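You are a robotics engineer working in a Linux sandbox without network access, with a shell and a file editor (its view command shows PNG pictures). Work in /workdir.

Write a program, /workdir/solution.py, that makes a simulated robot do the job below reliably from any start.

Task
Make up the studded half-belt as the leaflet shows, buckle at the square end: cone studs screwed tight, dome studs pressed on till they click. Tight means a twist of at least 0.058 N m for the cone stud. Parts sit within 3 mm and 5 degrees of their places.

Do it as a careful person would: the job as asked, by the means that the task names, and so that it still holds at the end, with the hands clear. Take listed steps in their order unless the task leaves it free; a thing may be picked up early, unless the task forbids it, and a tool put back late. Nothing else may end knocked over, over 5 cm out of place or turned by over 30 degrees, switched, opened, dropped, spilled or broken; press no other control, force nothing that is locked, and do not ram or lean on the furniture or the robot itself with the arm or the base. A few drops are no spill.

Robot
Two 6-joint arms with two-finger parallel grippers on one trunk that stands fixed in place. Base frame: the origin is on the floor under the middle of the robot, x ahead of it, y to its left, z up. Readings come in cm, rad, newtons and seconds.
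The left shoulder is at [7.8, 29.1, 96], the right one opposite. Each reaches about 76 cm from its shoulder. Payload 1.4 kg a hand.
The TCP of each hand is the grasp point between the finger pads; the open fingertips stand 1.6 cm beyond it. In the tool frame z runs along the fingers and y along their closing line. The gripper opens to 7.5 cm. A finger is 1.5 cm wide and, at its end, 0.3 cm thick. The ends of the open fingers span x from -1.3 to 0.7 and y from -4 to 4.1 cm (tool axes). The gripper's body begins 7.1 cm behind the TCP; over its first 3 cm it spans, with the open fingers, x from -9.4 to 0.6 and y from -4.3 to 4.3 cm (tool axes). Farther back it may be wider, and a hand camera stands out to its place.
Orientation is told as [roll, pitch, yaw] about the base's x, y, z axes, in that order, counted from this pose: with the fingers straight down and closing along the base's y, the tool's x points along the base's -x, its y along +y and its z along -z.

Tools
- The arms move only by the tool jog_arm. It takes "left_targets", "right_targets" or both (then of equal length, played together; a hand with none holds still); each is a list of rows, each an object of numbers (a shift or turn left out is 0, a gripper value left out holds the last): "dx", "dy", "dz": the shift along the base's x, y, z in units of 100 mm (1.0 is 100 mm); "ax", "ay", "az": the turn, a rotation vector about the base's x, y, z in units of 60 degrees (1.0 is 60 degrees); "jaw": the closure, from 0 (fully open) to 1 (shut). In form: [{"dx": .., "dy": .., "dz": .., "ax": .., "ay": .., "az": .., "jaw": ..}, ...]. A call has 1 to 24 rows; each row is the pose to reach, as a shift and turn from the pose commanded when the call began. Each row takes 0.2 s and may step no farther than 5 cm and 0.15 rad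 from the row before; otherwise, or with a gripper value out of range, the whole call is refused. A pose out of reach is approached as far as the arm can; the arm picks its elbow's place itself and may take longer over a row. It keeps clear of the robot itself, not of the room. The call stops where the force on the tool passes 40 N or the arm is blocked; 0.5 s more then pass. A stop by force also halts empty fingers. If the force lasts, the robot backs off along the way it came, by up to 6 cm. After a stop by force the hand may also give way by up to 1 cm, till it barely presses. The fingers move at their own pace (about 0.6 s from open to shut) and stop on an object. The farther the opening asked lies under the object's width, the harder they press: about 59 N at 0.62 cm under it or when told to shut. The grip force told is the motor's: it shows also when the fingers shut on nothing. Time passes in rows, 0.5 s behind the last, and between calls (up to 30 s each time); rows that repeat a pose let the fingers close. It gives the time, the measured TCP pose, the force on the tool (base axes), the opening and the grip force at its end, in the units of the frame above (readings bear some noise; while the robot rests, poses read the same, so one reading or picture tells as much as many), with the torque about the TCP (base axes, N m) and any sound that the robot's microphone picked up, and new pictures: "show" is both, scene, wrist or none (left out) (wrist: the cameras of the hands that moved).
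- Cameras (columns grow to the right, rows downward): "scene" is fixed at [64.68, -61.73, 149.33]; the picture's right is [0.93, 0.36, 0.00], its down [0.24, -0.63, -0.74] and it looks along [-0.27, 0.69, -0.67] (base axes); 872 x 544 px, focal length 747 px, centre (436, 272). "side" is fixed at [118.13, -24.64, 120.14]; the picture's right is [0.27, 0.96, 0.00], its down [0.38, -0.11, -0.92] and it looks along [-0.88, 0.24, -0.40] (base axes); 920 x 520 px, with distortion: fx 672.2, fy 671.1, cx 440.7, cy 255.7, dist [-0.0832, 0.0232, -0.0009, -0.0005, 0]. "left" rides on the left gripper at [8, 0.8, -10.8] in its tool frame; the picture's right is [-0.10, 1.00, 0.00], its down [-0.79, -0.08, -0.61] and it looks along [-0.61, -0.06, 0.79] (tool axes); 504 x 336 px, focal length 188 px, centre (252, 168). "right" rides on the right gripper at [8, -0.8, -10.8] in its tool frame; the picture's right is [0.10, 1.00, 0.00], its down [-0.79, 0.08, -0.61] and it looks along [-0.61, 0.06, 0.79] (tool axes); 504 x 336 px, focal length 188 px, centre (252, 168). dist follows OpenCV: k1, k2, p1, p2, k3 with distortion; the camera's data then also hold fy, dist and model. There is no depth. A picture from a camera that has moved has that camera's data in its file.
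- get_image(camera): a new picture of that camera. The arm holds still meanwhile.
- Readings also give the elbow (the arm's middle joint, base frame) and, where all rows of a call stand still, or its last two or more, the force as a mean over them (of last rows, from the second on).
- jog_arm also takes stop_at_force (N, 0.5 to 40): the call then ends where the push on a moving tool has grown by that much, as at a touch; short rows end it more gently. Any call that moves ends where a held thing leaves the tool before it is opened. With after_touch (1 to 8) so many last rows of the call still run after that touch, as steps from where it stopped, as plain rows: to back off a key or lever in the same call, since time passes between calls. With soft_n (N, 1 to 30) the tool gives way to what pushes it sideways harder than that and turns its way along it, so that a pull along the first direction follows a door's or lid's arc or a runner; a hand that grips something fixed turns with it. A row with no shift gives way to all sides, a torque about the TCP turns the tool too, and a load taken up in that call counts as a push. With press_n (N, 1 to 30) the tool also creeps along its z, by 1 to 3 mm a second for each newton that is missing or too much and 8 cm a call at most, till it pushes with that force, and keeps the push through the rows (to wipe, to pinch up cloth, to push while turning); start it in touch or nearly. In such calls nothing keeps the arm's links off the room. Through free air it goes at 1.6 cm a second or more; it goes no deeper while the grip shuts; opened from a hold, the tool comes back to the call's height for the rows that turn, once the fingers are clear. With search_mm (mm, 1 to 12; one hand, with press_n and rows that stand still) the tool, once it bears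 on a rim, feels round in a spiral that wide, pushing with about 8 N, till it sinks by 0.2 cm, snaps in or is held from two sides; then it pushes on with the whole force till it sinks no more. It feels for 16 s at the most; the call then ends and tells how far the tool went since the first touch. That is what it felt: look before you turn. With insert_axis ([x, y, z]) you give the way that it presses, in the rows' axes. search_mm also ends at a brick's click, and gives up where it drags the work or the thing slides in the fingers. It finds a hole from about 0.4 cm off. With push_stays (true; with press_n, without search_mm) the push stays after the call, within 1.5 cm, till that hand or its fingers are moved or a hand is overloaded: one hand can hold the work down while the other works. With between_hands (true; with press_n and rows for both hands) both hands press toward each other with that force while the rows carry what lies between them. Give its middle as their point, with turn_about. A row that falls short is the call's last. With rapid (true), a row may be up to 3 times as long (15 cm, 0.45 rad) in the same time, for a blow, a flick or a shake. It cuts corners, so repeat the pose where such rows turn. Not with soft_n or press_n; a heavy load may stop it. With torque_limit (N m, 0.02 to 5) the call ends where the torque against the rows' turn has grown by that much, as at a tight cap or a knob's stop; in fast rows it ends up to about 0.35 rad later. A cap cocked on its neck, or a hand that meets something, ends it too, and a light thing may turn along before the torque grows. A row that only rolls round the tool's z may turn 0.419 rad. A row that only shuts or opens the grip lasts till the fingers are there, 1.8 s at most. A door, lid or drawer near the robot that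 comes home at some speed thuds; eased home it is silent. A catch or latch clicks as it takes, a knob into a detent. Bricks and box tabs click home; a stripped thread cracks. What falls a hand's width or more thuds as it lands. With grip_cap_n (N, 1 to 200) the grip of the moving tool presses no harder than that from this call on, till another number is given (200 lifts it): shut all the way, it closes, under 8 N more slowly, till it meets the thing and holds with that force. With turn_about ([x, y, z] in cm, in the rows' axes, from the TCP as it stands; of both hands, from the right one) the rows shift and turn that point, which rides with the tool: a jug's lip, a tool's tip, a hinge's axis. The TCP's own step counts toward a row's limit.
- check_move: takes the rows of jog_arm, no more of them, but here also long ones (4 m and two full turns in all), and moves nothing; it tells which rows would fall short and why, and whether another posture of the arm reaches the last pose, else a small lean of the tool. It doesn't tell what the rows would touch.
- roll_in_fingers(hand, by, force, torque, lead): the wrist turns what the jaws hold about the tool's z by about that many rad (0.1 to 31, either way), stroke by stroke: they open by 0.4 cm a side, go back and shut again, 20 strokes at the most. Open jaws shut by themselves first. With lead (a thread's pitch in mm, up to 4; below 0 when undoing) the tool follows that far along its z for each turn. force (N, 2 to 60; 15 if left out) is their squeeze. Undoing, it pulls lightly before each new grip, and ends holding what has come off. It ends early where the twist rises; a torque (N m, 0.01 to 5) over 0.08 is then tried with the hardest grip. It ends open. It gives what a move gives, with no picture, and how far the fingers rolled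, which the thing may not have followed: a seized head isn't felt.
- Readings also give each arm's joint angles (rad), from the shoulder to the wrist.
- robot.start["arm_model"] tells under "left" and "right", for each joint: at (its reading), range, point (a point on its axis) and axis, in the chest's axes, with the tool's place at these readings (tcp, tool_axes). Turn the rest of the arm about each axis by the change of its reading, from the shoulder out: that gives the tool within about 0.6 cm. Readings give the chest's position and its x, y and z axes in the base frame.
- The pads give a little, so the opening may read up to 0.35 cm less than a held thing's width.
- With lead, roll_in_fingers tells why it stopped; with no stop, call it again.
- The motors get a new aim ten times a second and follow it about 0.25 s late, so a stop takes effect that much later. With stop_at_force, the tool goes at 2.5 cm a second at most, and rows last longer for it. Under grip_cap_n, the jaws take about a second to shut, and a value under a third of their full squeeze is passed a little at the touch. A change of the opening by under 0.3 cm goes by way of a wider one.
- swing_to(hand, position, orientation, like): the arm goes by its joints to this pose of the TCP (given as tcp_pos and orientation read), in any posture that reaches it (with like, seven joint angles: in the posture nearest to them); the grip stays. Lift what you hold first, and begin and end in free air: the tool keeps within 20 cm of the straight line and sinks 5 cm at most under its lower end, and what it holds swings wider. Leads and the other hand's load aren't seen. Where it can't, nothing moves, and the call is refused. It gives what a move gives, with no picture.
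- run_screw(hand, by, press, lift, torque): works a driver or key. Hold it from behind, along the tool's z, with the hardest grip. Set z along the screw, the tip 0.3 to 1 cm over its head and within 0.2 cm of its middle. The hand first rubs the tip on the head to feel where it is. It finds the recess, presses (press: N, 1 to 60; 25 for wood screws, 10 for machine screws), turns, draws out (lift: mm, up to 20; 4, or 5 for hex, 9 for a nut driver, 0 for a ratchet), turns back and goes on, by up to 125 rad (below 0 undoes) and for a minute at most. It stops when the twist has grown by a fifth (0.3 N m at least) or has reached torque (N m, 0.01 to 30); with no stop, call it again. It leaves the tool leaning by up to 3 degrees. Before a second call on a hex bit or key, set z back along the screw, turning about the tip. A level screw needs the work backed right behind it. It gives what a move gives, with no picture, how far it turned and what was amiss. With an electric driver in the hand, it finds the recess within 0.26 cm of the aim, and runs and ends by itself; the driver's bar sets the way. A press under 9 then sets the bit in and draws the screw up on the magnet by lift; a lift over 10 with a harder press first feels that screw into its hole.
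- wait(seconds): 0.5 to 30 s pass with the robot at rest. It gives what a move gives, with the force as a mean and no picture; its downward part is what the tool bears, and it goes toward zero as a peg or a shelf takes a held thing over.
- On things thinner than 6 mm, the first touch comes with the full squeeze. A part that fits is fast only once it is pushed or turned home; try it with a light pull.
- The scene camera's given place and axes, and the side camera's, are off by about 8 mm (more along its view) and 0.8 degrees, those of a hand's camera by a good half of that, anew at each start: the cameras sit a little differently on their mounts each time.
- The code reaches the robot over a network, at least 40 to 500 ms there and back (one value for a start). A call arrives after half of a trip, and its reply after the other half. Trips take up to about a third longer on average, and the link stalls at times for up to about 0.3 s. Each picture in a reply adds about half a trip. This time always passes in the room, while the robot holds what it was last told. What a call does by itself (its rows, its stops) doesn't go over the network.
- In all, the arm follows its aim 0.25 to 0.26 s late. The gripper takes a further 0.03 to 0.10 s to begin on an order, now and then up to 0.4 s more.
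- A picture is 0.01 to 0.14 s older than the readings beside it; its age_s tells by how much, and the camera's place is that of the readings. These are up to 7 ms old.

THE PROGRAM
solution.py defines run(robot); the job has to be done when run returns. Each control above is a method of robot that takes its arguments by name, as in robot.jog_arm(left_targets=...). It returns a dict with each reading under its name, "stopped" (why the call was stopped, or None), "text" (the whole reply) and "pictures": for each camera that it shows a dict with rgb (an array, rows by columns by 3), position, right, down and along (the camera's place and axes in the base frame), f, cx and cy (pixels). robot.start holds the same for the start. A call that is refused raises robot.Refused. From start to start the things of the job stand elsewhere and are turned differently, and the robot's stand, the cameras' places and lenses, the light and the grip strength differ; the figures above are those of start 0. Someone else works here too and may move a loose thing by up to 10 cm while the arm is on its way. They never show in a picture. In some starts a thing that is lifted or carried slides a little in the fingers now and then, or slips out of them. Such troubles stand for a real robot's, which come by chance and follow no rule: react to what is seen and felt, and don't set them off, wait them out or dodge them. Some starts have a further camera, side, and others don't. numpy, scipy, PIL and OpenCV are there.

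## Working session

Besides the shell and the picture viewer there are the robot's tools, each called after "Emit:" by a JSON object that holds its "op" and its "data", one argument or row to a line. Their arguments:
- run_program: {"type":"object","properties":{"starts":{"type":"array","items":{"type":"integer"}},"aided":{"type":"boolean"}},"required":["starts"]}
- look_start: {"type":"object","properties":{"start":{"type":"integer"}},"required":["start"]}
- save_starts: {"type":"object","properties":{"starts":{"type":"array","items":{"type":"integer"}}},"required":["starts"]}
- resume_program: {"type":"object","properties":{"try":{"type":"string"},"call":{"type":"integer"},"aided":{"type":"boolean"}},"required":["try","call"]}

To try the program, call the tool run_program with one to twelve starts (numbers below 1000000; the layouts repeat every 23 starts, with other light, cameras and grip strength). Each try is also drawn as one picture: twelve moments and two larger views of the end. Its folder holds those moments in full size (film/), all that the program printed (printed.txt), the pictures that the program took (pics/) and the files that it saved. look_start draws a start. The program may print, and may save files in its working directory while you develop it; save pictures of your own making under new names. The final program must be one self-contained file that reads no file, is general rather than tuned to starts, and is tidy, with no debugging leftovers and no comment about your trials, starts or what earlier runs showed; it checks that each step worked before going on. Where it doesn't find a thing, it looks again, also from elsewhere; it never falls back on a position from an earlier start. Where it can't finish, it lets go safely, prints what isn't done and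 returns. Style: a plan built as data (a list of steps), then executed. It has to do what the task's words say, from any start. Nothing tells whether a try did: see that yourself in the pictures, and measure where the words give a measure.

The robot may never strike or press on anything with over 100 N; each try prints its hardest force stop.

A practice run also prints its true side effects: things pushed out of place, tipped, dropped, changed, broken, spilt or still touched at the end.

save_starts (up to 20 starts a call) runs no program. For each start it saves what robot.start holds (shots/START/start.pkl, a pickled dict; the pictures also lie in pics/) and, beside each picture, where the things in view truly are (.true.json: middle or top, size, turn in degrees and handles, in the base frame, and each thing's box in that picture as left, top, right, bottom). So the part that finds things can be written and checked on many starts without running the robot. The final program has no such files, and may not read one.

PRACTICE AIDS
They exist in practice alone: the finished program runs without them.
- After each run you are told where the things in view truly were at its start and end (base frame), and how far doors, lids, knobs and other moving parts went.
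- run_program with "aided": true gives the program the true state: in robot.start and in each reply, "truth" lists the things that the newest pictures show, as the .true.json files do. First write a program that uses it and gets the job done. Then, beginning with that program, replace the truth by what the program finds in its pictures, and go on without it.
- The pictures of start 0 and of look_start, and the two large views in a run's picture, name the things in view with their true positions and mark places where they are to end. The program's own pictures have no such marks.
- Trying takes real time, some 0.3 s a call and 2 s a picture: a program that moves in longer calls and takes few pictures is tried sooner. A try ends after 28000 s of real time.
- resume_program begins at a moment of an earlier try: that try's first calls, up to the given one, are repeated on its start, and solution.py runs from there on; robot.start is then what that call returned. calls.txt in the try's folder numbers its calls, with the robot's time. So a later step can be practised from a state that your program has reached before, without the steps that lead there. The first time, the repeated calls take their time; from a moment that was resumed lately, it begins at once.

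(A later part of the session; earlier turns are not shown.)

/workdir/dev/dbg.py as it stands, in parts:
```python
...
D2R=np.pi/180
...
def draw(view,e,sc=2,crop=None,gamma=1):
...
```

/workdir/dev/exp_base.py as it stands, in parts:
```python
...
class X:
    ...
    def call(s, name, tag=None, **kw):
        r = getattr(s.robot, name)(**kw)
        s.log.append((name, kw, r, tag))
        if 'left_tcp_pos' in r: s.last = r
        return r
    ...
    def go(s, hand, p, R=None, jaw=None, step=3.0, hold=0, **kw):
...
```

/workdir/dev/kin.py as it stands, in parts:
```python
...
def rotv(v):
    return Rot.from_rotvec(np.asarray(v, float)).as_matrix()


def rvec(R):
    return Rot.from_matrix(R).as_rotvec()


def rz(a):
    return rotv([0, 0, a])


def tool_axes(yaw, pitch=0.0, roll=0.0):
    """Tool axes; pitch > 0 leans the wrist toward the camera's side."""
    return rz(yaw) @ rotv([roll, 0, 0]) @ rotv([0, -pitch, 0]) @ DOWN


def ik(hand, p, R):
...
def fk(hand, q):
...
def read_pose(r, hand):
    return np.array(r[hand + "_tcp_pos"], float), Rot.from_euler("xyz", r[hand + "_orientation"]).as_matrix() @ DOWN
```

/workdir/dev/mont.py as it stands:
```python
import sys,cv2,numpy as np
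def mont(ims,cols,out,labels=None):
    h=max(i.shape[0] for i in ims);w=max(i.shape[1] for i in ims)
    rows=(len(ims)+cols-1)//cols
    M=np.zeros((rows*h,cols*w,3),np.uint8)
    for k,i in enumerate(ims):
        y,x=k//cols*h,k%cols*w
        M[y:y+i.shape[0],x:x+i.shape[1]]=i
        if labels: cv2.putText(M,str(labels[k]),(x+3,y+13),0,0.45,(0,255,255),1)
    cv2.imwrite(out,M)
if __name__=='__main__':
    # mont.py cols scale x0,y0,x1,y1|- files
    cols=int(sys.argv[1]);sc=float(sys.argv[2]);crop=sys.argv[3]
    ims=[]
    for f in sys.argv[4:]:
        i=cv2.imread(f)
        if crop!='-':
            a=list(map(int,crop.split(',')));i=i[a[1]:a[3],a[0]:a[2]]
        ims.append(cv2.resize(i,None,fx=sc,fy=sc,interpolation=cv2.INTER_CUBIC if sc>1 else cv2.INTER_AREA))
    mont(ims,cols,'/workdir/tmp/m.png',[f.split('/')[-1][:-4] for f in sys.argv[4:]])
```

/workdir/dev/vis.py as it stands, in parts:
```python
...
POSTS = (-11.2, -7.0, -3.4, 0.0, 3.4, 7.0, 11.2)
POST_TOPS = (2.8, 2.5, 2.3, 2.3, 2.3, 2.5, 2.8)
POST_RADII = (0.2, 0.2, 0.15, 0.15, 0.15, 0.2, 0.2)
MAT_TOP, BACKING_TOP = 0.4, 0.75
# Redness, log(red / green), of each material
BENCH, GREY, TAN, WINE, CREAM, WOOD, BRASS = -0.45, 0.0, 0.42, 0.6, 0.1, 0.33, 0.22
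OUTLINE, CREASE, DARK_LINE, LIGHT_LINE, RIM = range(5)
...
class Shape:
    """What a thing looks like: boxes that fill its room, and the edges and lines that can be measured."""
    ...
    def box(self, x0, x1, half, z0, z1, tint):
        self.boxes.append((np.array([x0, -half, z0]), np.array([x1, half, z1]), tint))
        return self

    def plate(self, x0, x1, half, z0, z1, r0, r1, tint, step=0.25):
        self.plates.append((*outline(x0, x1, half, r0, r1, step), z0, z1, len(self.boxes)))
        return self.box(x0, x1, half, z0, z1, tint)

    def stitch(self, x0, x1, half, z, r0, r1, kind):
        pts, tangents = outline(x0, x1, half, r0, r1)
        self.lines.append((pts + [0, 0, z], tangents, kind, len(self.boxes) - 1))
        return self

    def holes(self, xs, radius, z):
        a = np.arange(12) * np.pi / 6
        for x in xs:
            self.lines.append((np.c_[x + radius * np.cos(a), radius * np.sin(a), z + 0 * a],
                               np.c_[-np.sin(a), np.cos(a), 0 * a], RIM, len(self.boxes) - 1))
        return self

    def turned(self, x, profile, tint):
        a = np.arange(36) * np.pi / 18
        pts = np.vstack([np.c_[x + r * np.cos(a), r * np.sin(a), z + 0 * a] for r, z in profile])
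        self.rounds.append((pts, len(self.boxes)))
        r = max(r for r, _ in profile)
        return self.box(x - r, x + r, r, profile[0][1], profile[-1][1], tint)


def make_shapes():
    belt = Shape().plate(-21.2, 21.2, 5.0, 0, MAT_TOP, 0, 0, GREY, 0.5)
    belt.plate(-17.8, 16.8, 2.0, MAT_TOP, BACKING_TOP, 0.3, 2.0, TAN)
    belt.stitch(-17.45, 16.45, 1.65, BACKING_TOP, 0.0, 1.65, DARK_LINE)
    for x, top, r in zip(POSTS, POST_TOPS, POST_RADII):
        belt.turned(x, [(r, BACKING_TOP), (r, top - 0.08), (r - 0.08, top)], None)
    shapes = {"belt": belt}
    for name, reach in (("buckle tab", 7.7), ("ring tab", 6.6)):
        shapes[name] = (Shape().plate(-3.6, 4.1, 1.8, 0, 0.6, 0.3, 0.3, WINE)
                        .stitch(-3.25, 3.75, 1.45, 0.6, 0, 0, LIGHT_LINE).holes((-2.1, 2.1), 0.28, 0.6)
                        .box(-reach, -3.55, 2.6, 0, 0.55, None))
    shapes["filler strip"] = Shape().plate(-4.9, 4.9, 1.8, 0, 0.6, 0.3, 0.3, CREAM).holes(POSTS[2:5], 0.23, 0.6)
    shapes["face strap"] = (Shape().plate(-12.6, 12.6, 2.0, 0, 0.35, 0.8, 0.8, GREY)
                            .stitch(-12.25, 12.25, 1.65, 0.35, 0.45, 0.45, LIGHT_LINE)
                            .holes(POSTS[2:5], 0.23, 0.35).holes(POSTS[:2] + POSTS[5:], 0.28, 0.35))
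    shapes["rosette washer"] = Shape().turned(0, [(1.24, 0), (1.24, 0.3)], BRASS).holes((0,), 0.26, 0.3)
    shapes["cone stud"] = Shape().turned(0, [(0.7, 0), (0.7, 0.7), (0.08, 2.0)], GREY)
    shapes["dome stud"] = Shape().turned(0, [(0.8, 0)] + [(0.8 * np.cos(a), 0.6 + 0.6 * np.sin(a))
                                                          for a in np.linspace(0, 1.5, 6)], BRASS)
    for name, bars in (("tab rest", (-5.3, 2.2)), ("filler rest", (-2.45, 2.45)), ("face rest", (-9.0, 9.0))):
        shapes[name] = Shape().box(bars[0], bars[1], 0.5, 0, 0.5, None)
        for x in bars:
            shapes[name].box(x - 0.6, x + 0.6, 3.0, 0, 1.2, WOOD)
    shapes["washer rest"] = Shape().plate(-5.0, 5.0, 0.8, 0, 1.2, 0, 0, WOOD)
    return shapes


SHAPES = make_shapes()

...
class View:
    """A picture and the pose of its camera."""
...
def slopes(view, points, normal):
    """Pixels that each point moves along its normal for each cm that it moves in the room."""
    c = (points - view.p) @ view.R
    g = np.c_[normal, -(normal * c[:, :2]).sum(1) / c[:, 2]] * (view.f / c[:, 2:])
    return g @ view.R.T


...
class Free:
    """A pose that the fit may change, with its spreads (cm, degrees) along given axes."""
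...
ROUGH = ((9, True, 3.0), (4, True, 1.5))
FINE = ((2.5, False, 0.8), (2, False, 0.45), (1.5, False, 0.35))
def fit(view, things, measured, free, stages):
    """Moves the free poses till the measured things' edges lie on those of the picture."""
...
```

View /workdir/tmp/m.png

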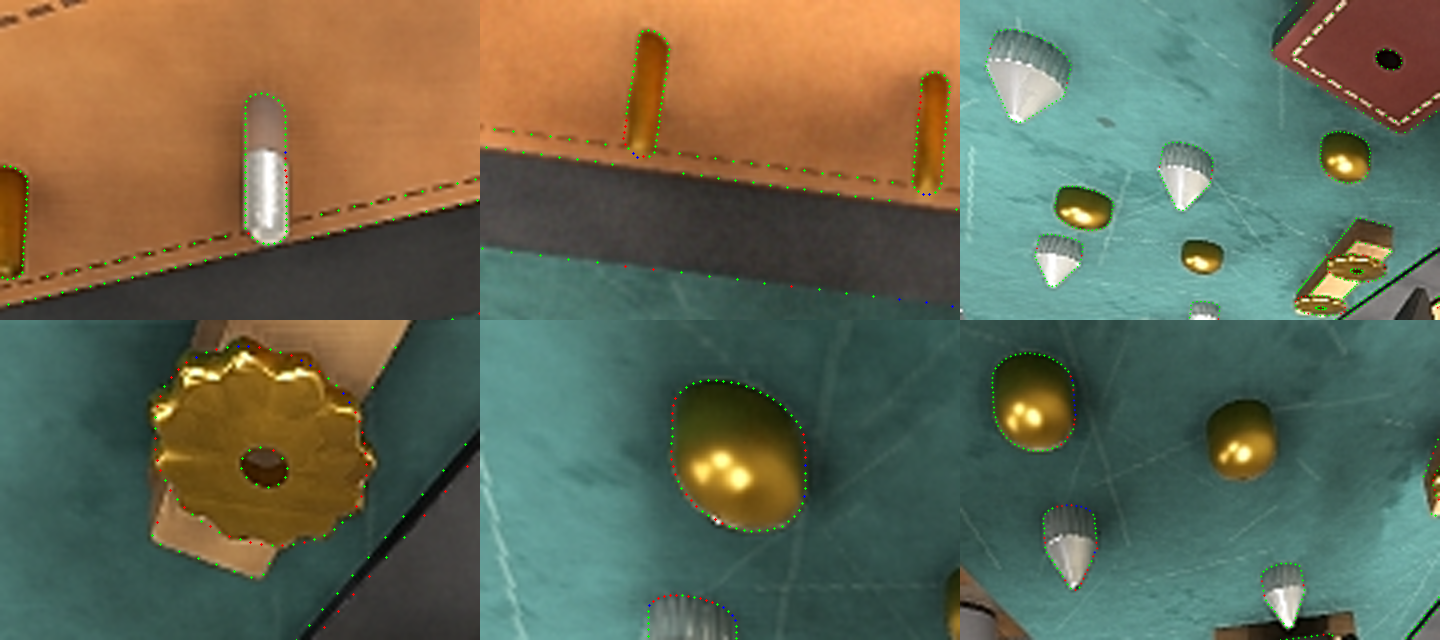

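```bash
cd /workdir/dev; python3 - <<'E'
s=open('vis.py').read()
a=s.index('def make_shapes'); b=s.index('SHAPES = make_shapes()')
s=s[:a]+'''def make_shapes():
    belt = Shape().plate(-21.48, 21.48, 4.98, 0, MAT_TOP, 0, 0, GREY, 0.5)
    belt.plate(-17.8, 16.8, 2.01, MAT_TOP, BACKING_TOP, 0.4, 2.01, TAN)
    belt.stitch(-17.44, 16.43, 1.65, BACKING_TOP, 0.0, 1.65, DARK_LINE)
    for x, top, r in zip(POSTS, POST_TOPS, POST_RADII):
        belt.turned(x, [(r, BACKING_TOP), (r, top - 0.11), (r - 0.1, top)], None)
    shapes = {"belt": belt}
    for name, reach in (("buckle tab", 7.8), ("ring tab", 6.7)):
        shapes[name] = (Shape().plate(-3.63, 4.0, 1.81, 0, 0.6, 0.3, 0.3, WINE)
                        .stitch(-3.25, 3.65, 1.45, 0.6, 0, 0, LIGHT_LINE).holes((-2.1, 2.1), 0.283, 0.6)
                        .box(-reach, -3.6, 2.6, 0, 0.55, None))
    shapes["filler strip"] = Shape().plate(-4.93, 4.93, 1.84, 0, 0.6, 0.35, 0.35, CREAM).holes(POSTS[2:5], 0.23, 0.6)
    shapes["face strap"] = (Shape().plate(-12.6, 12.6, 2.0, 0, 0.35, 0.8, 0.8, GREY)
                            .stitch(-12.24, 12.24, 1.65, 0.35, 0.45, 0.45, LIGHT_LINE)
                            .holes(POSTS[2:5], 0.23, 0.35).holes(POSTS[:2] + POSTS[5:], 0.287, 0.35))
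    shapes["rosette washer"] = Shape().turned(0, [(1.22, 0), (1.22, 0.29)], BRASS).holes((0,), 0.272, 0.29)
    shapes["cone stud"] = Shape().turned(0, [(0.687, 0), (0.687, 0.84), (0.118, 2.0)], GREY)
    shapes["dome stud"] = Shape().turned(0, [(0.765, 0)] + [(0.765 * np.cos(a), 0.63 + 0.585 * np.sin(a))
                                                            for a in np.linspace(0, 1.5, 6)], BRASS)
    for name, bars in (("tab rest", (-5.3, 2.2)), ("filler rest", (-2.45, 2.45)), ("face rest", (-9.0, 9.0))):
        shapes[name] = Shape().box(bars[0], bars[1], 0.5, 0, 0.5, None)
        for x in bars:
            shapes[name].box(x - 0.6, x + 0.6, 3.0, 0, REST_TOP, WOOD)
    shapes["washer rest"] = Shape().plate(-4.99, 4.99, 0.79, 0, 1.14, 0, 0, WOOD)
    return shapes


'''+s[b:]
s=s.replace('POST_TOPS = (2.8, 2.5, 2.3, 2.3, 2.3, 2.5, 2.8)','POST_TOPS = (2.81, 2.51, 2.27, 2.27, 2.27, 2.51, 2.81)').replace('(0.2, 0.2, 0.15, 0.15, 0.15, 0.2, 0.2)','(0.238, 0.238, 0.172, 0.172, 0.172, 0.238, 0.238)').replace('MAT_TOP, BACKING_TOP = 0.4, 0.75','MAT_TOP, BACKING_TOP, REST_TOP = 0.37, 0.78, 1.17')
open('vis.py','w').write(s)
E
cat > t2.py <<'E'
from dbg import *
things,views=pickle.load(open('../tmp/views2.pkl','rb'))
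def skew(v): return np.array([[0,-v[2],v[1]],[v[2],0,-v[0]],[-v[1],v[0],0]])
def design(h,r,mode):
    p,R=read_pose(r,h); q=np.array(r[h+'_joint angles'])[[0,1,3,4,5,6]]
    pf,Rf,pts,ax=fk(h,q); v0=View(r['pictures'][h])
    J=np.vstack([np.cross(ax,v0.p-pts).T,ax.T])
    coms=[(pts[1]+pts[2])/2,(pts[2]+pts[3])/2,(pts[3]+pts[4])/2+ax[4]*2*(1 if h=='left' else -1),pts[4]+Rf[:,2]*3.5,pts[4]+Rf[:,2]*8]; ms=[1.5,1.0,0.47,0.4,0.6]
    tau=np.array([sum(m*np.cross(c-pts[j],[0,0,-0.0981])@ax[j] for c,m in list(zip(coms,ms))[max(j-1,0):]) for j in range(6)])
    cols=[J*0.03,np.kron(np.eye(2),R)*np.r_[[.5]*3,[.01]*3]]
    if 'c' in mode: cols.append(J*tau*0.01)
    if 'g' in mode: cols.append(J*(q-[.4,.8,1.3,.8,1.57,0])*0.01)
    if 'b' in mode: cols.append(np.block([[np.eye(3)*.3,-skew(v0.p-pts[0])*.01],[np.zeros((3,3)),np.eye(3)*.01]]))
    if 's' in mode: cols.append(J*np.tanh(tau/0.1)*0.005)
    if 'f' in mode:
        W=np.r_[r[h+'_wrist_force'],r[h+'_torque']]; Jt=np.vstack([np.cross(ax,p-pts).T/100,ax.T]); tf=Jt.T@W
        cols.append(J*tf*np.array([.003,.003,.003,.03,.03,.03]))
    return np.hstack(cols),v0,J,q,tau,pf-p,(v0.p-p)@R,rvec(R.T@v0.R)
for h in ('left','right'):
  for mode in ('','c','g','b','s','f','cb','cs','cg','cgbs','cgbsf'):
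    A=[];y=[];D=[]
    for hh,r,v in views:
        if hh!=h: continue
        d=design(h,r,mode); v0=d[1]; D.append(d)
        A.append(d[0]); y.append(np.r_[v.p-v0.p,rvec(v.R@v0.R.T)])
    A=np.array(A);y=np.array(y);w=1/np.r_[[.04]*3,[.002]*3]
    Aw=(A*w[:,None]).reshape(-1,A.shape[2]);x=np.linalg.solve(Aw.T@Aw+np.eye(A.shape[2]),Aw.T@(y*w).ravel())
    res=y-A@x
    print(h,mode,res[:,:3].std(0),res[:,3:].std(0)/D2R)
  print(x.reshape(-1,6))
  print(np.mean([d[6] for d in D],0),np.std([d[6] for d in D],0),np.mean([d[7] for d in D],0),np.std([d[5] for d in D],0))
E
python3 t2.py
```

```text
left  [0.159 0.241 0.132] [0.289 0.16  0.214]
left c [0.13  0.204 0.117] [0.259 0.184 0.18 ]
left g [0.131 0.137 0.102] [0.241 0.156 0.245]
left b [0.049 0.072 0.04 ] [0.159 0.194 0.148]
left s [0.144 0.24  0.118] [0.231 0.154 0.188]
left f [0.151 0.232 0.128] [0.296 0.165 0.186]
left cb [0.047 0.069 0.026] [0.055 0.075 0.114]
left cs [0.126 0.2   0.112] [0.282 0.178 0.182]
left cg [0.133 0.136 0.105] [0.235 0.137 0.244]
left cgbs [0.04  0.065 0.026] [0.048 0.055 0.105]
left cgbsf [0.036 0.067 0.021] [0.049 0.053 0.099]
[[ 0.104 -0.001  0.297 -1.336  0.145 -1.297]
 [-0.454 -0.376 -0.068  0.155 -0.553  0.506]
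 [ 0.     0.114 -0.156  0.536 -0.323 -0.   ]
 [-0.359 -0.52  -0.257 -0.108 -0.718 -0.076]
 [-3.288 -0.332 -0.606  0.172 -1.6   -0.035]
 [ 0.    -0.     0.05   0.528  0.437 -0.   ]
 [ 0.131  0.199 -0.212  0.009 -0.154  0.153]]
[  7.928   0.842 -10.845] [0.05  0.038 0.032] [-0.497 -0.547  1.602] [0.032 0.033 0.028]
right  [0.794 0.431 0.172] [0.691 0.642 0.199]
right c [0.773 0.402 0.13 ] [0.633 0.592 0.212]
right g [0.441 0.321 0.238] [0.585 1.059 0.431]
right b [0.208 0.219 0.111] [0.188 0.488 0.202]
right s [0.788 0.438 0.169] [0.638 0.694 0.205]
right f [0.741 0.395 0.162] [0.66  0.734 0.343]
right cb [0.21  0.197 0.106] [0.221 0.373 0.193]
right cs [0.77  0.403 0.132] [0.604 0.624 0.226]
right cg [0.441 0.315 0.252] [0.579 1.05  0.421]
right cgbs [0.164 0.127 0.112] [0.176 0.329 0.185]
right cgbsf [0.155 0.123 0.097] [0.162 0.31  0.173]
[[ -0.055   1.541  -3.156  -1.825  -0.849  -0.344]
 [ -0.623  -0.743  -1.166  -1.028  -0.588   0.082]
 [  0.      0.204   0.018   1.132  -0.361  -0.   ]
 [ -3.217  -2.13   -0.817  -0.663   0.099  -0.019]
 [-11.644  -2.373  -0.699  -0.681  -2.447  -0.018]
 [  0.      0.257  -0.526   0.085   0.742  -0.   ]
 [  0.977  -0.858   1.767  -0.073  -0.455  -0.296]]
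[  7.966  -0.776 -10.774] [0.024 0.026 0.023] [-0.534 -0.484  1.416] [0.037 0.029 0.038]
```

```bash
cd /workdir/dev; sed -i "s/    if 'c' in mode/    cols.append(np.eye(6)*[3,3,3,0,0,0])\n    if 'c' in mode/; s/for mode in (.*):/for mode in ('','c','cb','cs','cg','cf','csf'):/" t2.py; python3 t2.py
```

```text
left  [0.06  0.086 0.067] [0.231 0.211 0.193]
left c [0.06  0.082 0.055] [0.182 0.09  0.166]
left cb [0.047 0.069 0.026] [0.055 0.076 0.114]
left cs [0.057 0.082 0.056] [0.185 0.063 0.165]
left cg [0.051 0.072 0.052] [0.183 0.092 0.155]
left cf [0.06  0.081 0.055] [0.184 0.087 0.146]
left csf [0.058 0.081 0.056] [0.187 0.066 0.146]
[[ 0.094 -0.425  0.285 -1.333  0.428 -1.307]
 [-0.456 -0.348  0.008  0.219 -0.63   0.724]
 [-0.296 -0.052 -0.062  0.     0.     0.   ]
 [ 0.     0.074 -0.053  0.616  1.515  0.   ]
 [ 0.    -0.071  0.048  0.518  0.235  0.   ]
 [ 0.219 -0.328  0.078 -0.012 -0.168  0.343]]
[  7.928   0.842 -10.845] [0.05  0.038 0.032] [-0.497 -0.547  1.602] [0.032 0.033 0.028]
right  [0.2   0.268 0.129] [0.256 0.533 0.153]
right c [0.204 0.235 0.125] [0.239 0.408 0.14 ]
right cb [0.206 0.197 0.106] [0.227 0.379 0.193]
right cs [0.204 0.234 0.125] [0.233 0.41  0.138]
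right cg [0.159 0.133 0.125] [0.21  0.368 0.303]
right cf [0.189 0.217 0.118] [0.244 0.41  0.151]
right csf [0.189 0.217 0.119] [0.238 0.411 0.146]
[[-0.705  0.056 -4.96  -0.584 -0.422 -1.029]
 [-0.764 -0.619 -1.927 -1.558 -0.55  -0.03 ]
 [-1.223  0.061 -0.702  0.     0.     0.   ]
 [ 0.     0.17   0.845  1.462 -0.134 -0.   ]
 [ 0.     0.009 -0.827 -0.133  0.416 -0.   ]
 [ 2.219 -0.87   1.74  -0.11  -0.021  0.085]]
[  7.966  -0.776 -10.774] [0.024 0.026 0.023] [-0.534 -0.484  1.416] [0.037 0.029 0.038]
```

```bash
cd /workdir/dev; cat > t3.py <<'E'
exec(open('t2.py').read().split("for h in ('left','right'):")[0])
for t in things: t.shape=SHAPES[t.kind]
meas=[t for t in things if not (t.kind=='dome stud' and t.p[0]>40)]
covs={}
for h,r,v in views:
    f=Free(v,1,2); fit(v,things,meas,[f],FINE); covs[id(v)]=f.cov
for h in ('left','right'):
  for mode in ('JB','JBc','JBcT','JBcTP','JBcTPg','JBcTPs','JBcTPf','JBcTL','JBcTLP','JBcTA','JBcTAL'):
    A=[];y=[];W=[]
    for hh,r,v in views:
        if hh!=h: continue
        _,v0,J,q,tau,*_=design(h,r,''); p,R=read_pose(r,h); pf,Rf,pts,ax=fk(h,q)
        about=lambda c:np.block([[np.eye(3),-skew(v0.p-c)],[np.zeros((3,3)),np.eye(3)]])
        Jt=np.vstack([np.cross(ax,p-pts).T,ax.T]); Pm=np.diag([1,1,1,0,0,0])
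        cols=[J*0.04,np.kron(np.eye(2),R)*np.r_[[.5]*3,[.01]*3],about(pts[0])*[2,2,2,.03,.03,.03]]
        if 'c' in mode: cols.append(J*tau*np.array([.003,.003,.003,.02,.02,.02]))
        if 'T' in mode: cols.append(about(p)@np.kron(np.eye(2),R)*np.r_[[.3]*3,[.05]*3])
        if 'P' in mode: cols.append(Pm@Jt*0.04); cols.append(Pm@about(pts[0]+v0.p-p)*[0,0,0,.03,.03,.03]);cols.append(Pm@Jt*tau*np.array([.003,.003,.003,.02,.02,.02]))
        if 'g' in mode: cols.append(J*(q-[.4,.8,1.3,.8,1.57,0])*0.01)
        if 's' in mode: cols.append(J*np.tanh(tau/0.1)*0.005)
        if 'L' in mode: cols.append(np.vstack([np.array([pts[2]-pts[1],pts[3]-pts[2],(pts[4]-pts[3])*3,ax[1]*25,np.cross(ax[0],ax[1])*25,ax[4]*25]).T*.02,np.zeros((3,6))]))
        if 'A' in mode:
            dirs=[np.cross(ax[0],ax[1]),(pts[2]-pts[1])/26,np.cross(ax[1],pts[2]-pts[1])/26,(pts[3]-pts[2])/25,np.cross(ax[1],pts[3]-pts[2])/25,(pts[4]-pts[3])/7]
            cols.append(np.array([about(pts[k])@np.r_[0,0,0,d]*.02 for d,k in zip(dirs,(1,2,2,3,3,4))]).T)
        if 'f' in mode:
            tf=(Jt*np.r_[[.01]*3,[1]*3][:,None]).T@np.r_[r[h+'_wrist_force'],r[h+'_torque']]
            cols.append(J*tf*np.array([.003,.003,.003,.03,.03,.03]))
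        A.append(np.hstack(cols)); y.append(np.r_[v.p-v0.p,rvec(v.R@v0.R.T)])
        W.append(np.linalg.inv(np.linalg.cholesky(4*covs[id(v)]+np.diag(np.r_[[.03]*3,[.001]*3]**2))))
    A=np.array(A);y=np.array(y);W=np.array(W)
    Aw=(W@A).reshape(-1,A.shape[2]);yw=(W@y[...,None]).ravel();H=Aw.T@Aw+np.eye(A.shape[2]);x=np.linalg.solve(H,Aw.T@yw)
    res=y-A@x
    print(h,mode,res[:,:3].std(0),res[:,3:].std(0)/D2R,'nll',round(((yw-Aw@x)**2).sum()+x@x+np.linalg.slogdet(H)[1]))
    if mode=='JBcTP': print(x.reshape(-1,6))
E
python3 t3.py
```

```text
left JB [0.059 0.076 0.043] [0.155 0.176 0.145] nll 741
left JBc [0.047 0.071 0.031] [0.066 0.091 0.112] nll 580
left JBcT [0.047 0.071 0.031] [0.066 0.09  0.112] nll 587
left JBcTP [0.046 0.065 0.031] [0.061 0.078 0.111] nll 600
[[ 0.062 -0.087 -0.107 -0.573  0.125 -0.498]
 [-0.392 -0.273 -0.439  0.083 -0.3    0.068]
 [-0.503 -0.053 -0.299  0.051 -0.531 -0.047]
 [ 0.     0.071  0.303  0.333  1.105  0.   ]
 [-0.235 -0.164 -0.264  0.004 -0.081  0.453]
 [-0.036  0.287  0.267 -0.199 -0.085 -0.2  ]
 [ 0.     0.     0.    -0.143 -0.275  0.027]
 [ 0.     0.313 -1.048 -0.218 -1.339 -0.   ]]
left JBcTPg [0.044 0.064 0.03 ] [0.059 0.072 0.099] nll 586
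left JBcTPs [0.041 0.065 0.028] [0.06  0.063 0.11 ] nll 562
left JBcTPf [0.042 0.069 0.029] [0.068 0.072 0.092] nll 590
left JBcTL [0.043 0.068 0.028] [0.06  0.083 0.113] nll 590
left JBcTLP [0.044 0.063 0.025] [0.061 0.076 0.112] nll 602
left JBcTA [0.045 0.069 0.033] [0.071 0.085 0.112] nll 615
left JBcTAL [0.043 0.066 0.029] [0.063 0.079 0.113] nll 617
right JB [0.211 0.224 0.113] [0.216 0.484 0.191] nll 1889
right JBc [0.208 0.212 0.113] [0.219 0.398 0.156] nll 1780
right JBcT [0.208 0.211 0.113] [0.217 0.4   0.156] nll 1784
right JBcTP [0.176 0.107 0.121] [0.19  0.324 0.159] nll 1260
[[ 0.05   2.01  -1.115 -1.213 -0.361 -0.108]
 [-0.482 -0.355 -1.502  0.179 -0.278 -0.089]
 [-1.442 -0.056  0.653 -0.019 -0.61   0.038]
 [ 0.    -1.21  -1.937  1.451  1.263  0.   ]
 [-0.289 -0.213 -0.901 -0.236 -0.138 -0.002]
 [-0.275  3.203  0.078 -0.02  -0.604 -0.179]
 [ 0.     0.     0.     0.515 -1.45  -0.206]
 [ 0.    -0.331 -1.738 -0.209 -3.315  0.   ]]
right JBcTPg [0.168 0.12  0.101] [0.174 0.331 0.189] nll 1186
right JBcTPs [0.177 0.105 0.121] [0.185 0.311 0.16 ] nll 1250
right JBcTPf [0.166 0.104 0.112] [0.187 0.278 0.156] nll 1127
right JBcTL [0.173 0.122 0.112] [0.187 0.346 0.175] nll 1286
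right JBcTLP [0.179 0.119 0.085] [0.232 0.3   0.163] nll 1127
right JBcTA [0.217 0.178 0.117] [0.2   0.4   0.145] nll 1632
right JBcTAL [0.172 0.12  0.113] [0.187 0.343 0.136] nll 1270
```

```bash
cd /workdir/dev; sed -i "s/for mode in (.*):/for mode in ('JBc',):/; s/if mode=='JBcTP': print(x.reshape(-1,6))/V=[(r,v) for hh,r,v in views if hh==h]; Q=np.array([r[h+'_joint angles'] for r,v in V])[:,[0,1,3,4,5,6]]; [print((np.kron(np.eye(2),rz(q[0]*(1 if h=='left' else -1)))@a*[1,1,1,57,57,57]).round(2),np.sign(d),round(float((abs(fit(v,things,meas,[Free(v,1,2)],FINE[2:]).miss)<.4).mean()),2)) for a,d,q,(r,v) in list(zip(res,np.diff(Q,axis=0,prepend=Q[:1]),Q,V))[-16:]]/" t3.py; python3 t3.py
```

```text
left JBc [0.047 0.071 0.031] [0.066 0.091 0.112] nll 580
[ 0.02  0.13  0.02  0.02 -0.03  0.14] [ 1.  1. -1.  1. -1.  1.] 0.82
[ 0.    0.13  0.03 -0.03 -0.09  0.09] [ 1.  1. -1. -1. -1.  1.] 0.87
[-0.01 -0.08 -0.05  0.02  0.04 -0.16] [-1. -1.  1. -1.  1.  1.] 0.88
[-0.04 -0.07 -0.01  0.09 -0.06 -0.15] [-1.  1. -1.  1.  1.  1.] 0.87
[-0.09 -0.12 -0.01  0.06 -0.05 -0.11] [-1.  1. -1.  1. -1.  1.] 0.85
[-0.02 -0.01 -0.01 -0.11  0.01  0.03] [ 1. -1.  1. -1. -1. -1.] 0.78
[-0.05  0.12 -0.02 -0.05  0.06  0.16] [ 1.  1. -1.  1.  1. -1.] 0.76
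[-0.01 -0.05 -0.    0.    0.02 -0.12] [-1. -1.  1. -1.  1.  1.] 0.87
[ 0.    0.13 -0.    0.13 -0.09  0.11] [ 1.  1. -1.  1.  1.  1.] 0.83
[-0.02  0.05  0.05 -0.15  0.04  0.16] [-1.  1. -1.  1. -1. -1.] 0.79
[ 0.06 -0.09  0.01  0.14 -0.09 -0.12] [-1.  1. -1.  1.  1.  1.] 0.88
[0.01 0.02 0.02 0.1  0.1  0.03] [-1. -1.  1. -1. -1. -1.] 0.76
[ 0.01 -0.02 -0.04 -0.03 -0.19 -0.07] [ 1.  1. -1.  1.  1.  1.] 0.91
[ 0.01 -0.12 -0.03  0.07  0.07 -0.17] [-1. -1.  1. -1. -1. -1.] 0.84
[-0.03  0.1   0.02  0.02 -0.06  0.15] [ 1.  1. -1. -1. -1.  1.] 0.83
[-0.   -0.1  -0.02  0.03  0.09 -0.04] [-1. -1.  1.  1.  1. -1.] 0.8
right JBc [0.208 0.212 0.113] [0.219 0.398 0.156] nll 1780
[ 0.16  0.12 -0.09 -0.11  0.04  0.27] [0. 0. 0. 0. 0. 0.] 0.7
[ 0.41  0.21  0.33 -0.25 -1.22  0.3 ] [ 0.  1. -1.  1.  1.  1.] 0.72
[ 0.11  0.16  0.01 -0.01  0.11  0.21] [ 0. -1.  1. -1.  1.  1.] 0.64
[-0.25 -0.24 -0.04 -0.17 -0.4   0.  ] [ 1.  1. -1.  1.  1. -1.] 0.81
[-0.17  0.32 -0.04 -0.4  -0.07  0.1 ] [-1. -1.  1. -1. -1.  1.] 0.65
[-0.29  0.24 -0.13  0.15  0.39  0.14] [-1. -1.  1. -1.  1.  1.] 0.75
[-0.01  0.05 -0.03 -0.16  0.07 -0.13] [ 1. -1.  1. -1.  1. -1.] 0.72
[ 0.01 -0.05 -0.09 -0.06 -0.09 -0.17] [ 1.  1. -1. -1. -1. -1.] 0.7
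[-0.46 -0.1  -0.06  0.03 -0.09 -0.1 ] [ 1.  1. -1. -1. -1.  1.] 0.74
[ 0.01 -0.23 -0.01  0.48 -0.19 -0.03] [ 1. -1.  1. -1.  1.  1.] 0.78
[ 0.13 -0.18 -0.08  0.27 -0.09  0.  ] [ 1. -1.  1.  1. -1. -1.] 0.73
[-0.02 -0.23  0.    0.3  -0.09 -0.12] [ 1.  1. -1. -1. -1.  1.] 0.74
```

```bash
cd /workdir/dev; cat > t4.py <<'E'
from dbg import *
things,views=pickle.load(open('../tmp/views2.pkl','rb'))
for t in things: t.shape=SHAPES[t.kind]
meas=[t for t in things if not (t.kind=='dome stud' and t.p[0]>40)]
for hand in ('left','right'):
    V=[v for h,r,v in views if h==hand]
    for it in range(4):
        H=np.zeros((5,5));b=np.zeros(5);es=[]
        for v in V:
            e=fit(v,things,meas,[Free(v,1,2)],ROUGH[1:]+FINE); es.append(e)
            g=slopes(v,e.point,e.normal); xy=(e.uv-v.centre)/v.f
            J=np.c_[(xy*e.normal).sum(1),e.normal,(xy*e.normal).sum(1)*(xy**2).sum(1)*v.f,xy[:,1]*e.normal[:,1]]
            C=-np.c_[g,np.cross(e.point-v.p,g)]; w=e.weight/(1+(e.miss/.6)**2)**2
            A=np.linalg.inv(C.T@(C*w[:,None])); B=C.T@(J*w[:,None]); c=C.T@(w*e.miss)
            H+=J.T@(J*w[:,None])-B.T@A@B; b+=J.T@(w*e.miss)-B.T@A@c
        d=np.linalg.solve(H[:3,:3],b[:3])
        for v in V: v.f+=d[0]; v.centre=v.centre+d[1:3]
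        print(hand,v.f,v.centre,np.linalg.solve(H,b),np.median(abs(np.concatenate([e.miss[e.weight>.5] for e in es]))))
    print(np.array([np.median(abs(e.miss[e.weight>.5])) for e in es]))
mont([draw(V[i],es[i],1.5,(0,0,504,200)) for i in (1,4,8,9)],2,'../tmp/m.png')
E
python3 t4.py
```

```text
left 187.66455116601034 [251.507 167.45 ] [ 0.14   0.032  0.645 -0.    -0.49 ] 0.13619586315481752
left 187.6482601704597 [251.51  167.429] [ 0.158  0.028  0.672 -0.    -0.488] 0.1360711559537076
left 187.64131643709896 [251.511 167.42 ] [ 0.168  0.026  0.686 -0.    -0.489] 0.13594541035328758
left 187.637665694635 [251.512 167.416] [ 0.172  0.026  0.692 -0.    -0.489] 0.1358564968126538
[0.127 0.144 0.141 0.131 0.177 0.128 0.09  0.161 0.216 0.142 0.238 0.148 0.143 0.16  0.152 0.09  0.097 0.119 0.117 0.123 0.136 0.13  0.111 0.123 0.116 0.161 0.137 0.118 0.146 0.156 0.106 0.139 0.105
 0.12  0.152 0.137]
right 187.43876159553088 [251.694 166.944] [-0.022  0.176  0.31   0.    -0.8  ] 0.21413907423740003
right 187.28873917163565 [251.794 166.623] [ 0.093  0.083  0.555  0.    -0.813] 0.21345445728222295
right 187.19020375480002 [251.847 166.417] [ 0.15   0.036  0.689  0.    -0.832] 0.21211102676556476
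right 187.13376888653983 [251.874 166.301] [ 0.196  0.01   0.791  0.    -0.843] 0.2114001582150371
[0.223 0.262 0.272 0.148 0.236 0.172 0.148 0.226 0.183 0.189 0.187 0.204]
```

View /workdir/tmp/m.png

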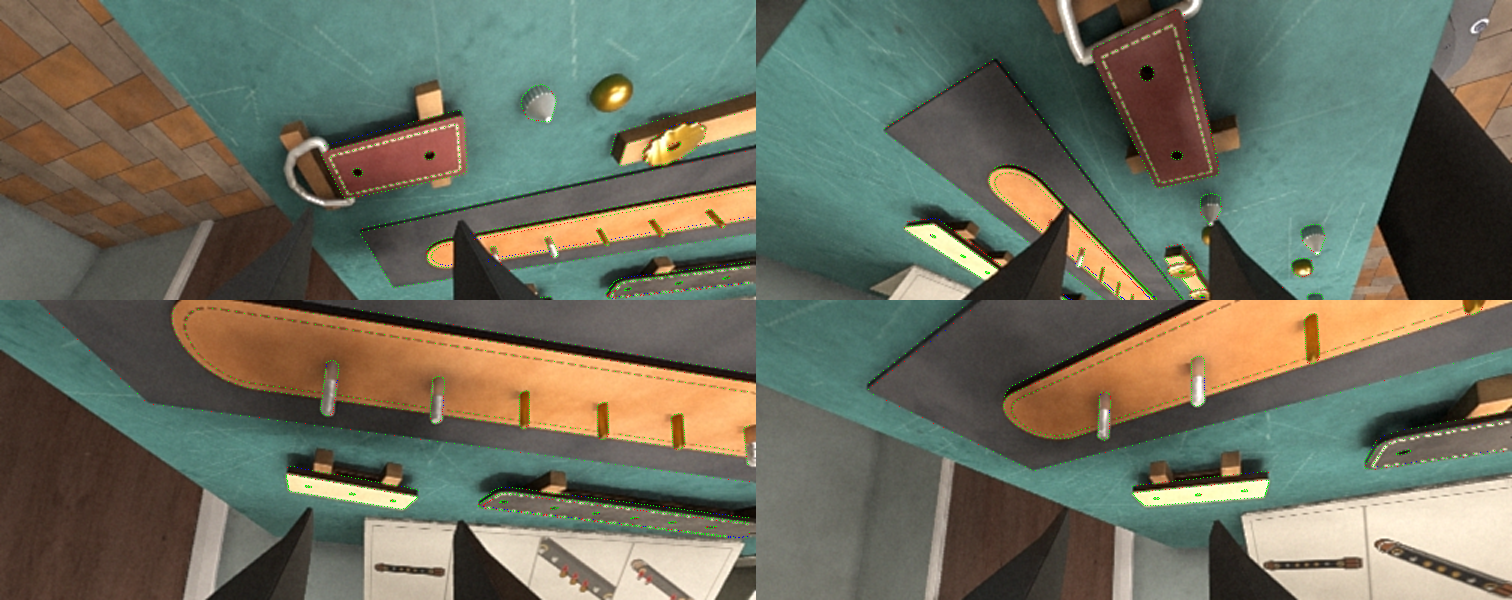

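```bash
cd /workdir/dev
cat > t5.py <<'E'
from dbg import *
log=pickle.load(open('../runs/004_start0/log.pkl','rb'))
h='left';p,R=read_pose(log[0][2],h);out=[]
for n,kw,r,tag in log[1:]:
    if n!='jog_arm': continue
    w=kw['left_targets'][-1]; p=p+10*np.array([w['dx'],w['dy'],w['dz']]); R=rotv(np.array([w['ax'],w['ay'],w['az']])*np.pi/3)@R
    qc=ik(h,p,R)[0]; qm=ik(h,*read_pose(r,h))[0]
    pf,Rf,pts,ax=fk(h,qm); Jt=np.vstack([np.cross(ax,pf-pts).T/100,ax.T]); tf=Jt.T@np.r_[r[h+'_wrist_force'],r[h+'_torque']]
    out.append((qc,qm,tf))
o=np.array(out)[7:]
W,H=1400,160; ims=[]
for j in range(6):
    im=np.full((H,W,3),255,np.uint8); m=o[:,0,j].mean(); s=70/abs(o[:,0,j]-m).max()
    for k,c in ((0,(0,0,255)),(1,(255,0,0))):
        pts=np.c_[np.arange(len(o))*20+10,H/2-(o[:,k,j]-m)*s].astype(np.int32); cv2.polylines(im,[pts],False,c,1,16)
        for q in pts: cv2.circle(im,tuple(map(int,q)),2,c,-1)
    cv2.putText(im,f'j{j+1} +-{70000/s:.0f} mrad',(5,15),0,.5,(0,0,0)); ims.append(im)
    d=o[:,1,j]-o[:,0,j]
    print(j,np.percentile(d*1000,[0,10,50,90,100]),np.polyfit(d,o[:,2,j],1),np.corrcoef(d,o[:,2,j])[0,1])
mont(ims,1,'../tmp/m.png')
E
python3 t5.py
```

```text
0 [-2.883 -1.402  0.084  1.214  2.165] [92.823 -0.023] 0.3285248129103404
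1 [-4.13  -1.421  3.292  7.297  8.983] [-37.806   0.24 ] -0.22261790547072355
2 [-14.355  -8.937  -5.022  -0.73    5.433] [102.386   0.501] 0.2668545254914485
3 [-6.826 -2.835  2.297 10.065 13.888] [-87.963   0.211] -0.3989837166331818
4 [-7.116 -5.629 -2.7   -1.058  0.943] [-15.706  -0.052] -0.2812111421037584
5 [-7.756 -5.624  0.379  2.027  4.971] [3.852 0.001] 0.1492916469442331
```

View /workdir/tmp/m.png

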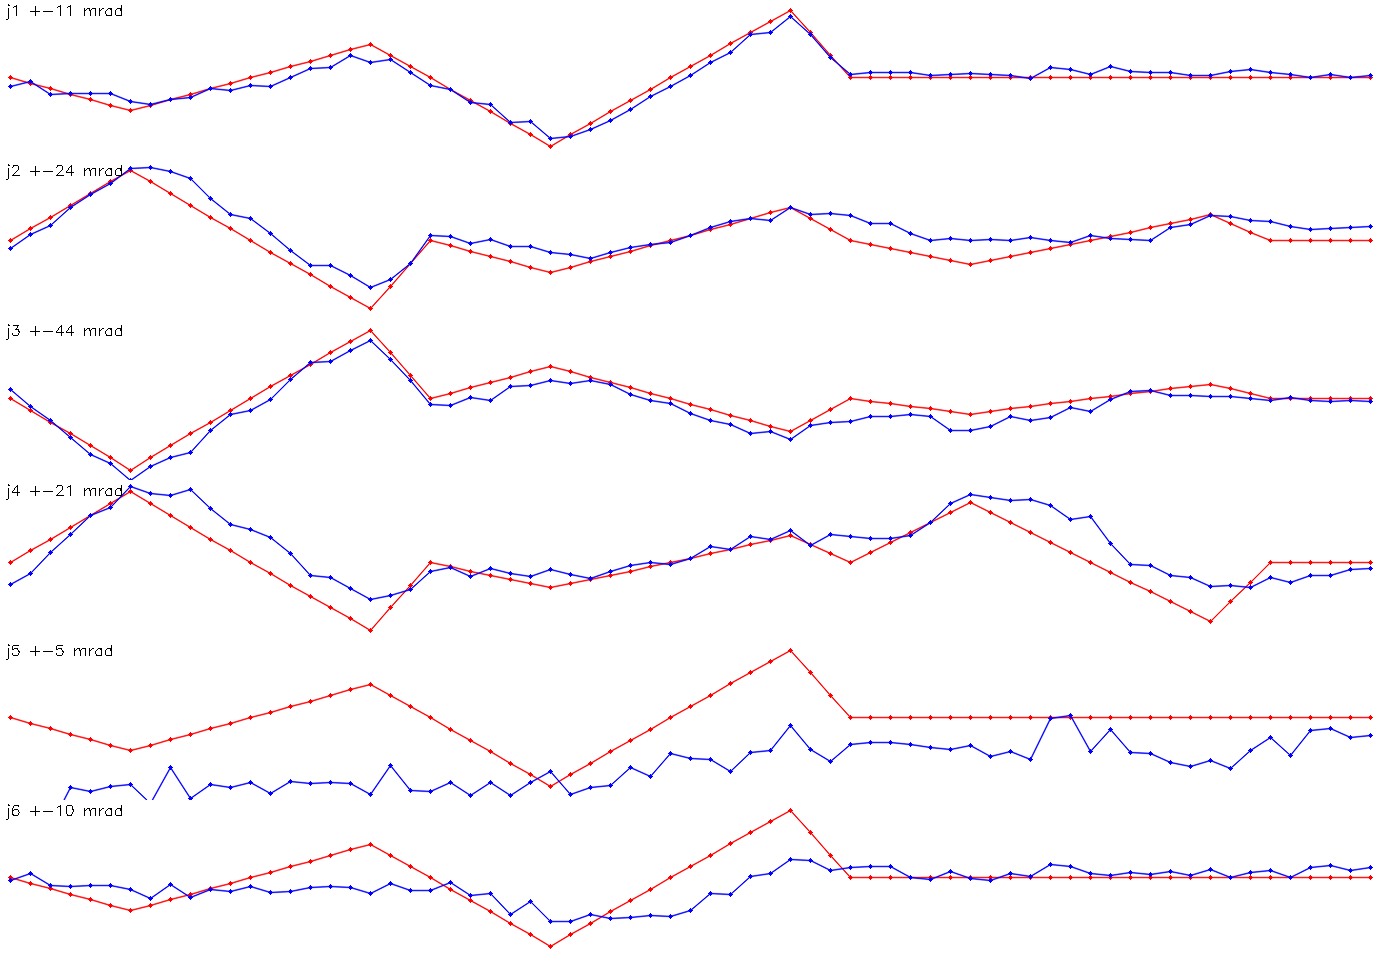

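```bash
cd /workdir; cat >> dev/exp_base.py <<'E'
_out = None
def say(*a):
    global _out
    if _out is None: _out = open('out.txt', 'w')
    print(*a, file=_out, flush=True)
def extra(r):
    return ' | '.join(l for l in r['text'].split('\n') if not l.startswith(('left_','right_','chest','t:','left joints','right joints','pictures')))
E
cat > dev/e3.py <<'E'
def main(x):
    c=np.array([49.45,9.25,74.]); B=rz(-45*D2R)
    at=lambda *a:c+B@np.array(a,float)
    def rep(h,tag,r):
        say(tag,len(x.log)-1,(read_pose(r,h)[0]-c)@B,r[h+'_wrist_force'],r[h+'_grip_width'],r[h+'_grasp_force'],extra(r))
    h='left'
    x.go(h,[27,30,86],tool_axes(0,-10*D2R))
    for j in (0,.25,.5,.7,.85,1):
        x.go(h,[27,30,79],jaw=j,hold=2,show='wrist')
    x.go(h,[27,30,86])
    for pit,s in [(-20,-14),(0,-10),(20,-2),(35,0),(45,2),(52,2),(58,2),(64,2)]:
        R=tool_axes(-45*D2R,pit*D2R)
        x.go(h,at(s,3.5,8),R)
        r=x.go(h,at(s,3.5,6 if pit>50 else 3.5),R); rep(h,'above',r)
        r=x.go(h,at(s,3.5,0),R,step=0.3,stop_at_force=6,show='both'); rep(h,f'touch {pit}',r)
        r=x.go(h,x.cmd[h][0],hold=2); rep(h,'hold',r)
        x.go(h,at(s,3.5,8),R)
    # side view of the left fingers
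    x.go(h,at(0,-5,7),tool_axes(-45*D2R,25*D2R),jaw=0.3)
    x.go('right',at(15,-25,20),tool_axes(45*D2R,20*D2R))
    x.go('right',at(7,-17,14),tool_axes(60*D2R,35*D2R),show='both')
    x.call('get_image',camera='left')
    x.go('right',at(15,-35,20),tool_axes(45*D2R,0))
    # is the backing strap loose?
    R=tool_axes(-45*D2R,0)
    x.go(h,at(-14,0,7),R,jaw=0.15)
    r=x.go(h,at(-14,0,0),R,step=0.3,stop_at_force=6); rep(h,'touch',r)
    r=x.go(h,x.cmd[h][0],jaw=1,hold=6,grip_cap_n=25,show='wrist'); rep(h,'grip',r)
    p=x.cmd[h][0]
    for k in (3,6,9,12):
        r=x.go(h,p+B@[0,-k*.1,0],hold=2,show='wrist' if k==12 else 'none'); rep(h,f'side {k}',r)
    x.go(h,p); x.go(h,p,jaw=0.15,hold=2)
    x.go(h,at(-14,0,7),R,jaw=1)
    # is a rest loose?
    p=np.array([43.3,4.1,75.9]); R=tool_axes(-41*D2R,15*D2R); n=rz(-41*D2R)[:,1]
    x.go(h,p-2.2*n+[0,0,5],R)
    r=x.go(h,p-2.2*n,R,show='wrist'); rep(h,'rest',r)
    for k in (1.2,.8,.4,0):
        r=x.go(h,p-k*n,R,show='wrist' if k==0 else 'none'); rep(h,'rest',r)
    x.go(h,p-2*n,R); r=x.go(h,p-2*n+[0,0,6],R,show='wrist')
    h='right'
    x.go(h,at(24,-10,15),tool_axes(30*D2R,25*D2R))
    for j in (0,.25,.5,.7,.85,1):
        x.go(h,at(24,-10,3.5),tool_axes(45*D2R,30*D2R),jaw=j,hold=2,show='wrist')
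E
cat dev/kin.py dev/exp_base.py dev/e3.py > solution.py
```

```text
(no output)
```

Emit:
{"op": "run_program", "data": {
  "starts": [0],
  "aided": true
}}

```text
start 0: the program ran to its end; ended at 122 s after 78 calls; force stops 0; side effects: none; picture: runs/006_start0/film.png
truly, at the start (base frame, cm): buckle tab middle [27.2, 14.7, 75.5], turned -55.0 degrees; ring tab middle [54.1, -11.8, 75.5], turned 133.0 degrees; filler strip middle [65.1, 10.1, 75.5], turned -54.0 degrees; face strap middle [48.0, 25.5, 75.4], turned -46.0 degrees; rosette washer middle [41.2, 5.9, 75.3], turned -41.0 degrees; rosette washer middle [45.5, 2.2, 75.3], turned -41.0 degrees; cone stud middle [34.4, 2.9, 75.0], turned 23.0 degrees; cone stud middle [30.2, 2.1, 75.0], turned -144.0 degrees; cone stud middle [47.4, -5.5, 75.0], turned -79.0 degrees; cone stud middle [39.3, -6.1, 75.0], turned 105.0 degrees; dome stud middle [34.6, 8.2, 74.6], turned 74.0 degrees; dome stud middle [36.3, -2.3, 74.6], turned 8.0 degrees; dome stud middle [40.7, -1.0, 74.6], turned -172.0 degrees; strap rest middle [27.3, 14.5, 74.6], turned -55.0 degrees; washer rest middle [43.3, 4.1, 74.6], turned -41.0 degrees; backing strap middle [49.1, 9.6, 75.6], turned -45.0 degrees
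truly, at the end (base frame, cm): buckle tab middle [27.2, 14.7, 75.5], turned -55.0 degrees; ring tab middle [54.1, -11.8, 75.5], turned 133.0 degrees; filler strip middle [65.1, 10.1, 75.5], turned -54.0 degrees; face strap middle [48.0, 25.5, 75.4], turned -46.0 degrees; rosette washer middle [41.9, 6.5, 75.3], turned -42.0 degrees; rosette washer middle [45.9, 2.7, 75.3], turned -44.0 degrees; cone stud middle [34.4, 2.9, 75.0], turned 23.0 degrees; cone stud middle [30.2, 2.1, 75.0], turned -144.0 degrees; cone stud middle [47.4, -5.5, 75.0], turned -79.0 degrees; cone stud middle [39.3, -6.1, 75.0], turned 105.0 degrees; dome stud middle [34.6, 8.2, 74.6], turned 74.0 degrees; dome stud middle [36.3, -2.3, 74.6], turned 8.0 degrees; dome stud middle [40.7, -1.0, 74.6], turned -172.0 degrees; strap rest middle [54.0, -11.8, 74.6], turned -47.0 degrees; washer rest middle [44.0, 4.7, 74.6], turned -43.0 degrees; backing strap middle [48.9, 9.3, 75.6], turned -45.0 degrees
truly, parts that move: brown box lid flap turns from 90 (shut) to 0 (open) degrees: 0 at the start, 0 to 0 on the way, 0 at the end; brown box lid turns from 90 (shut) to 0 (open) degrees: 0 at the start, 0 to 0 on the way, 0 at the end
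STOPPED stopped in row 7 (left hand): the force on the tool changed by as much as was asked; the commanded pose now lies on the row's line, as far along as the tool got
STOPPED stopped in row 8 (left hand): the force on the tool changed by as much as was asked; the commanded pose now lies on the row's line, as far along as the tool got
STOPPED stopped in row 9 (left hand): the force on the tool changed by as much as was asked; the commanded pose now lies on the row's line, as far along as the tool got
STOPPED stopped in row 9 (left hand): the force on the tool changed by as much as was asked; the commanded pose now lies on the row's line, as far along as the tool got
STOPPED stopped in row 9 (left hand): the force on the tool changed by as much as was asked; the commanded pose now lies on the row's line, as far along as the tool got
STOPPED stopped in row 19 (left hand): the force on the tool changed by as much as was asked; the commanded pose now lies on the row's line, as far along as the tool got
STOPPED stopped in row 15 (left hand): the force on the tool changed by as much as was asked; the commanded pose now lies on the row's line, as far along as the tool got
STOPPED stopped in row 9 (left hand): the force on the tool changed by as much as was asked; the commanded pose now lies on the row's line, as far along as the tool got
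STOPPED stopped in row 20 (left hand): the force on the tool changed by as much as was asked; the commanded pose now lies on the row's line, as far along as the tool got
```

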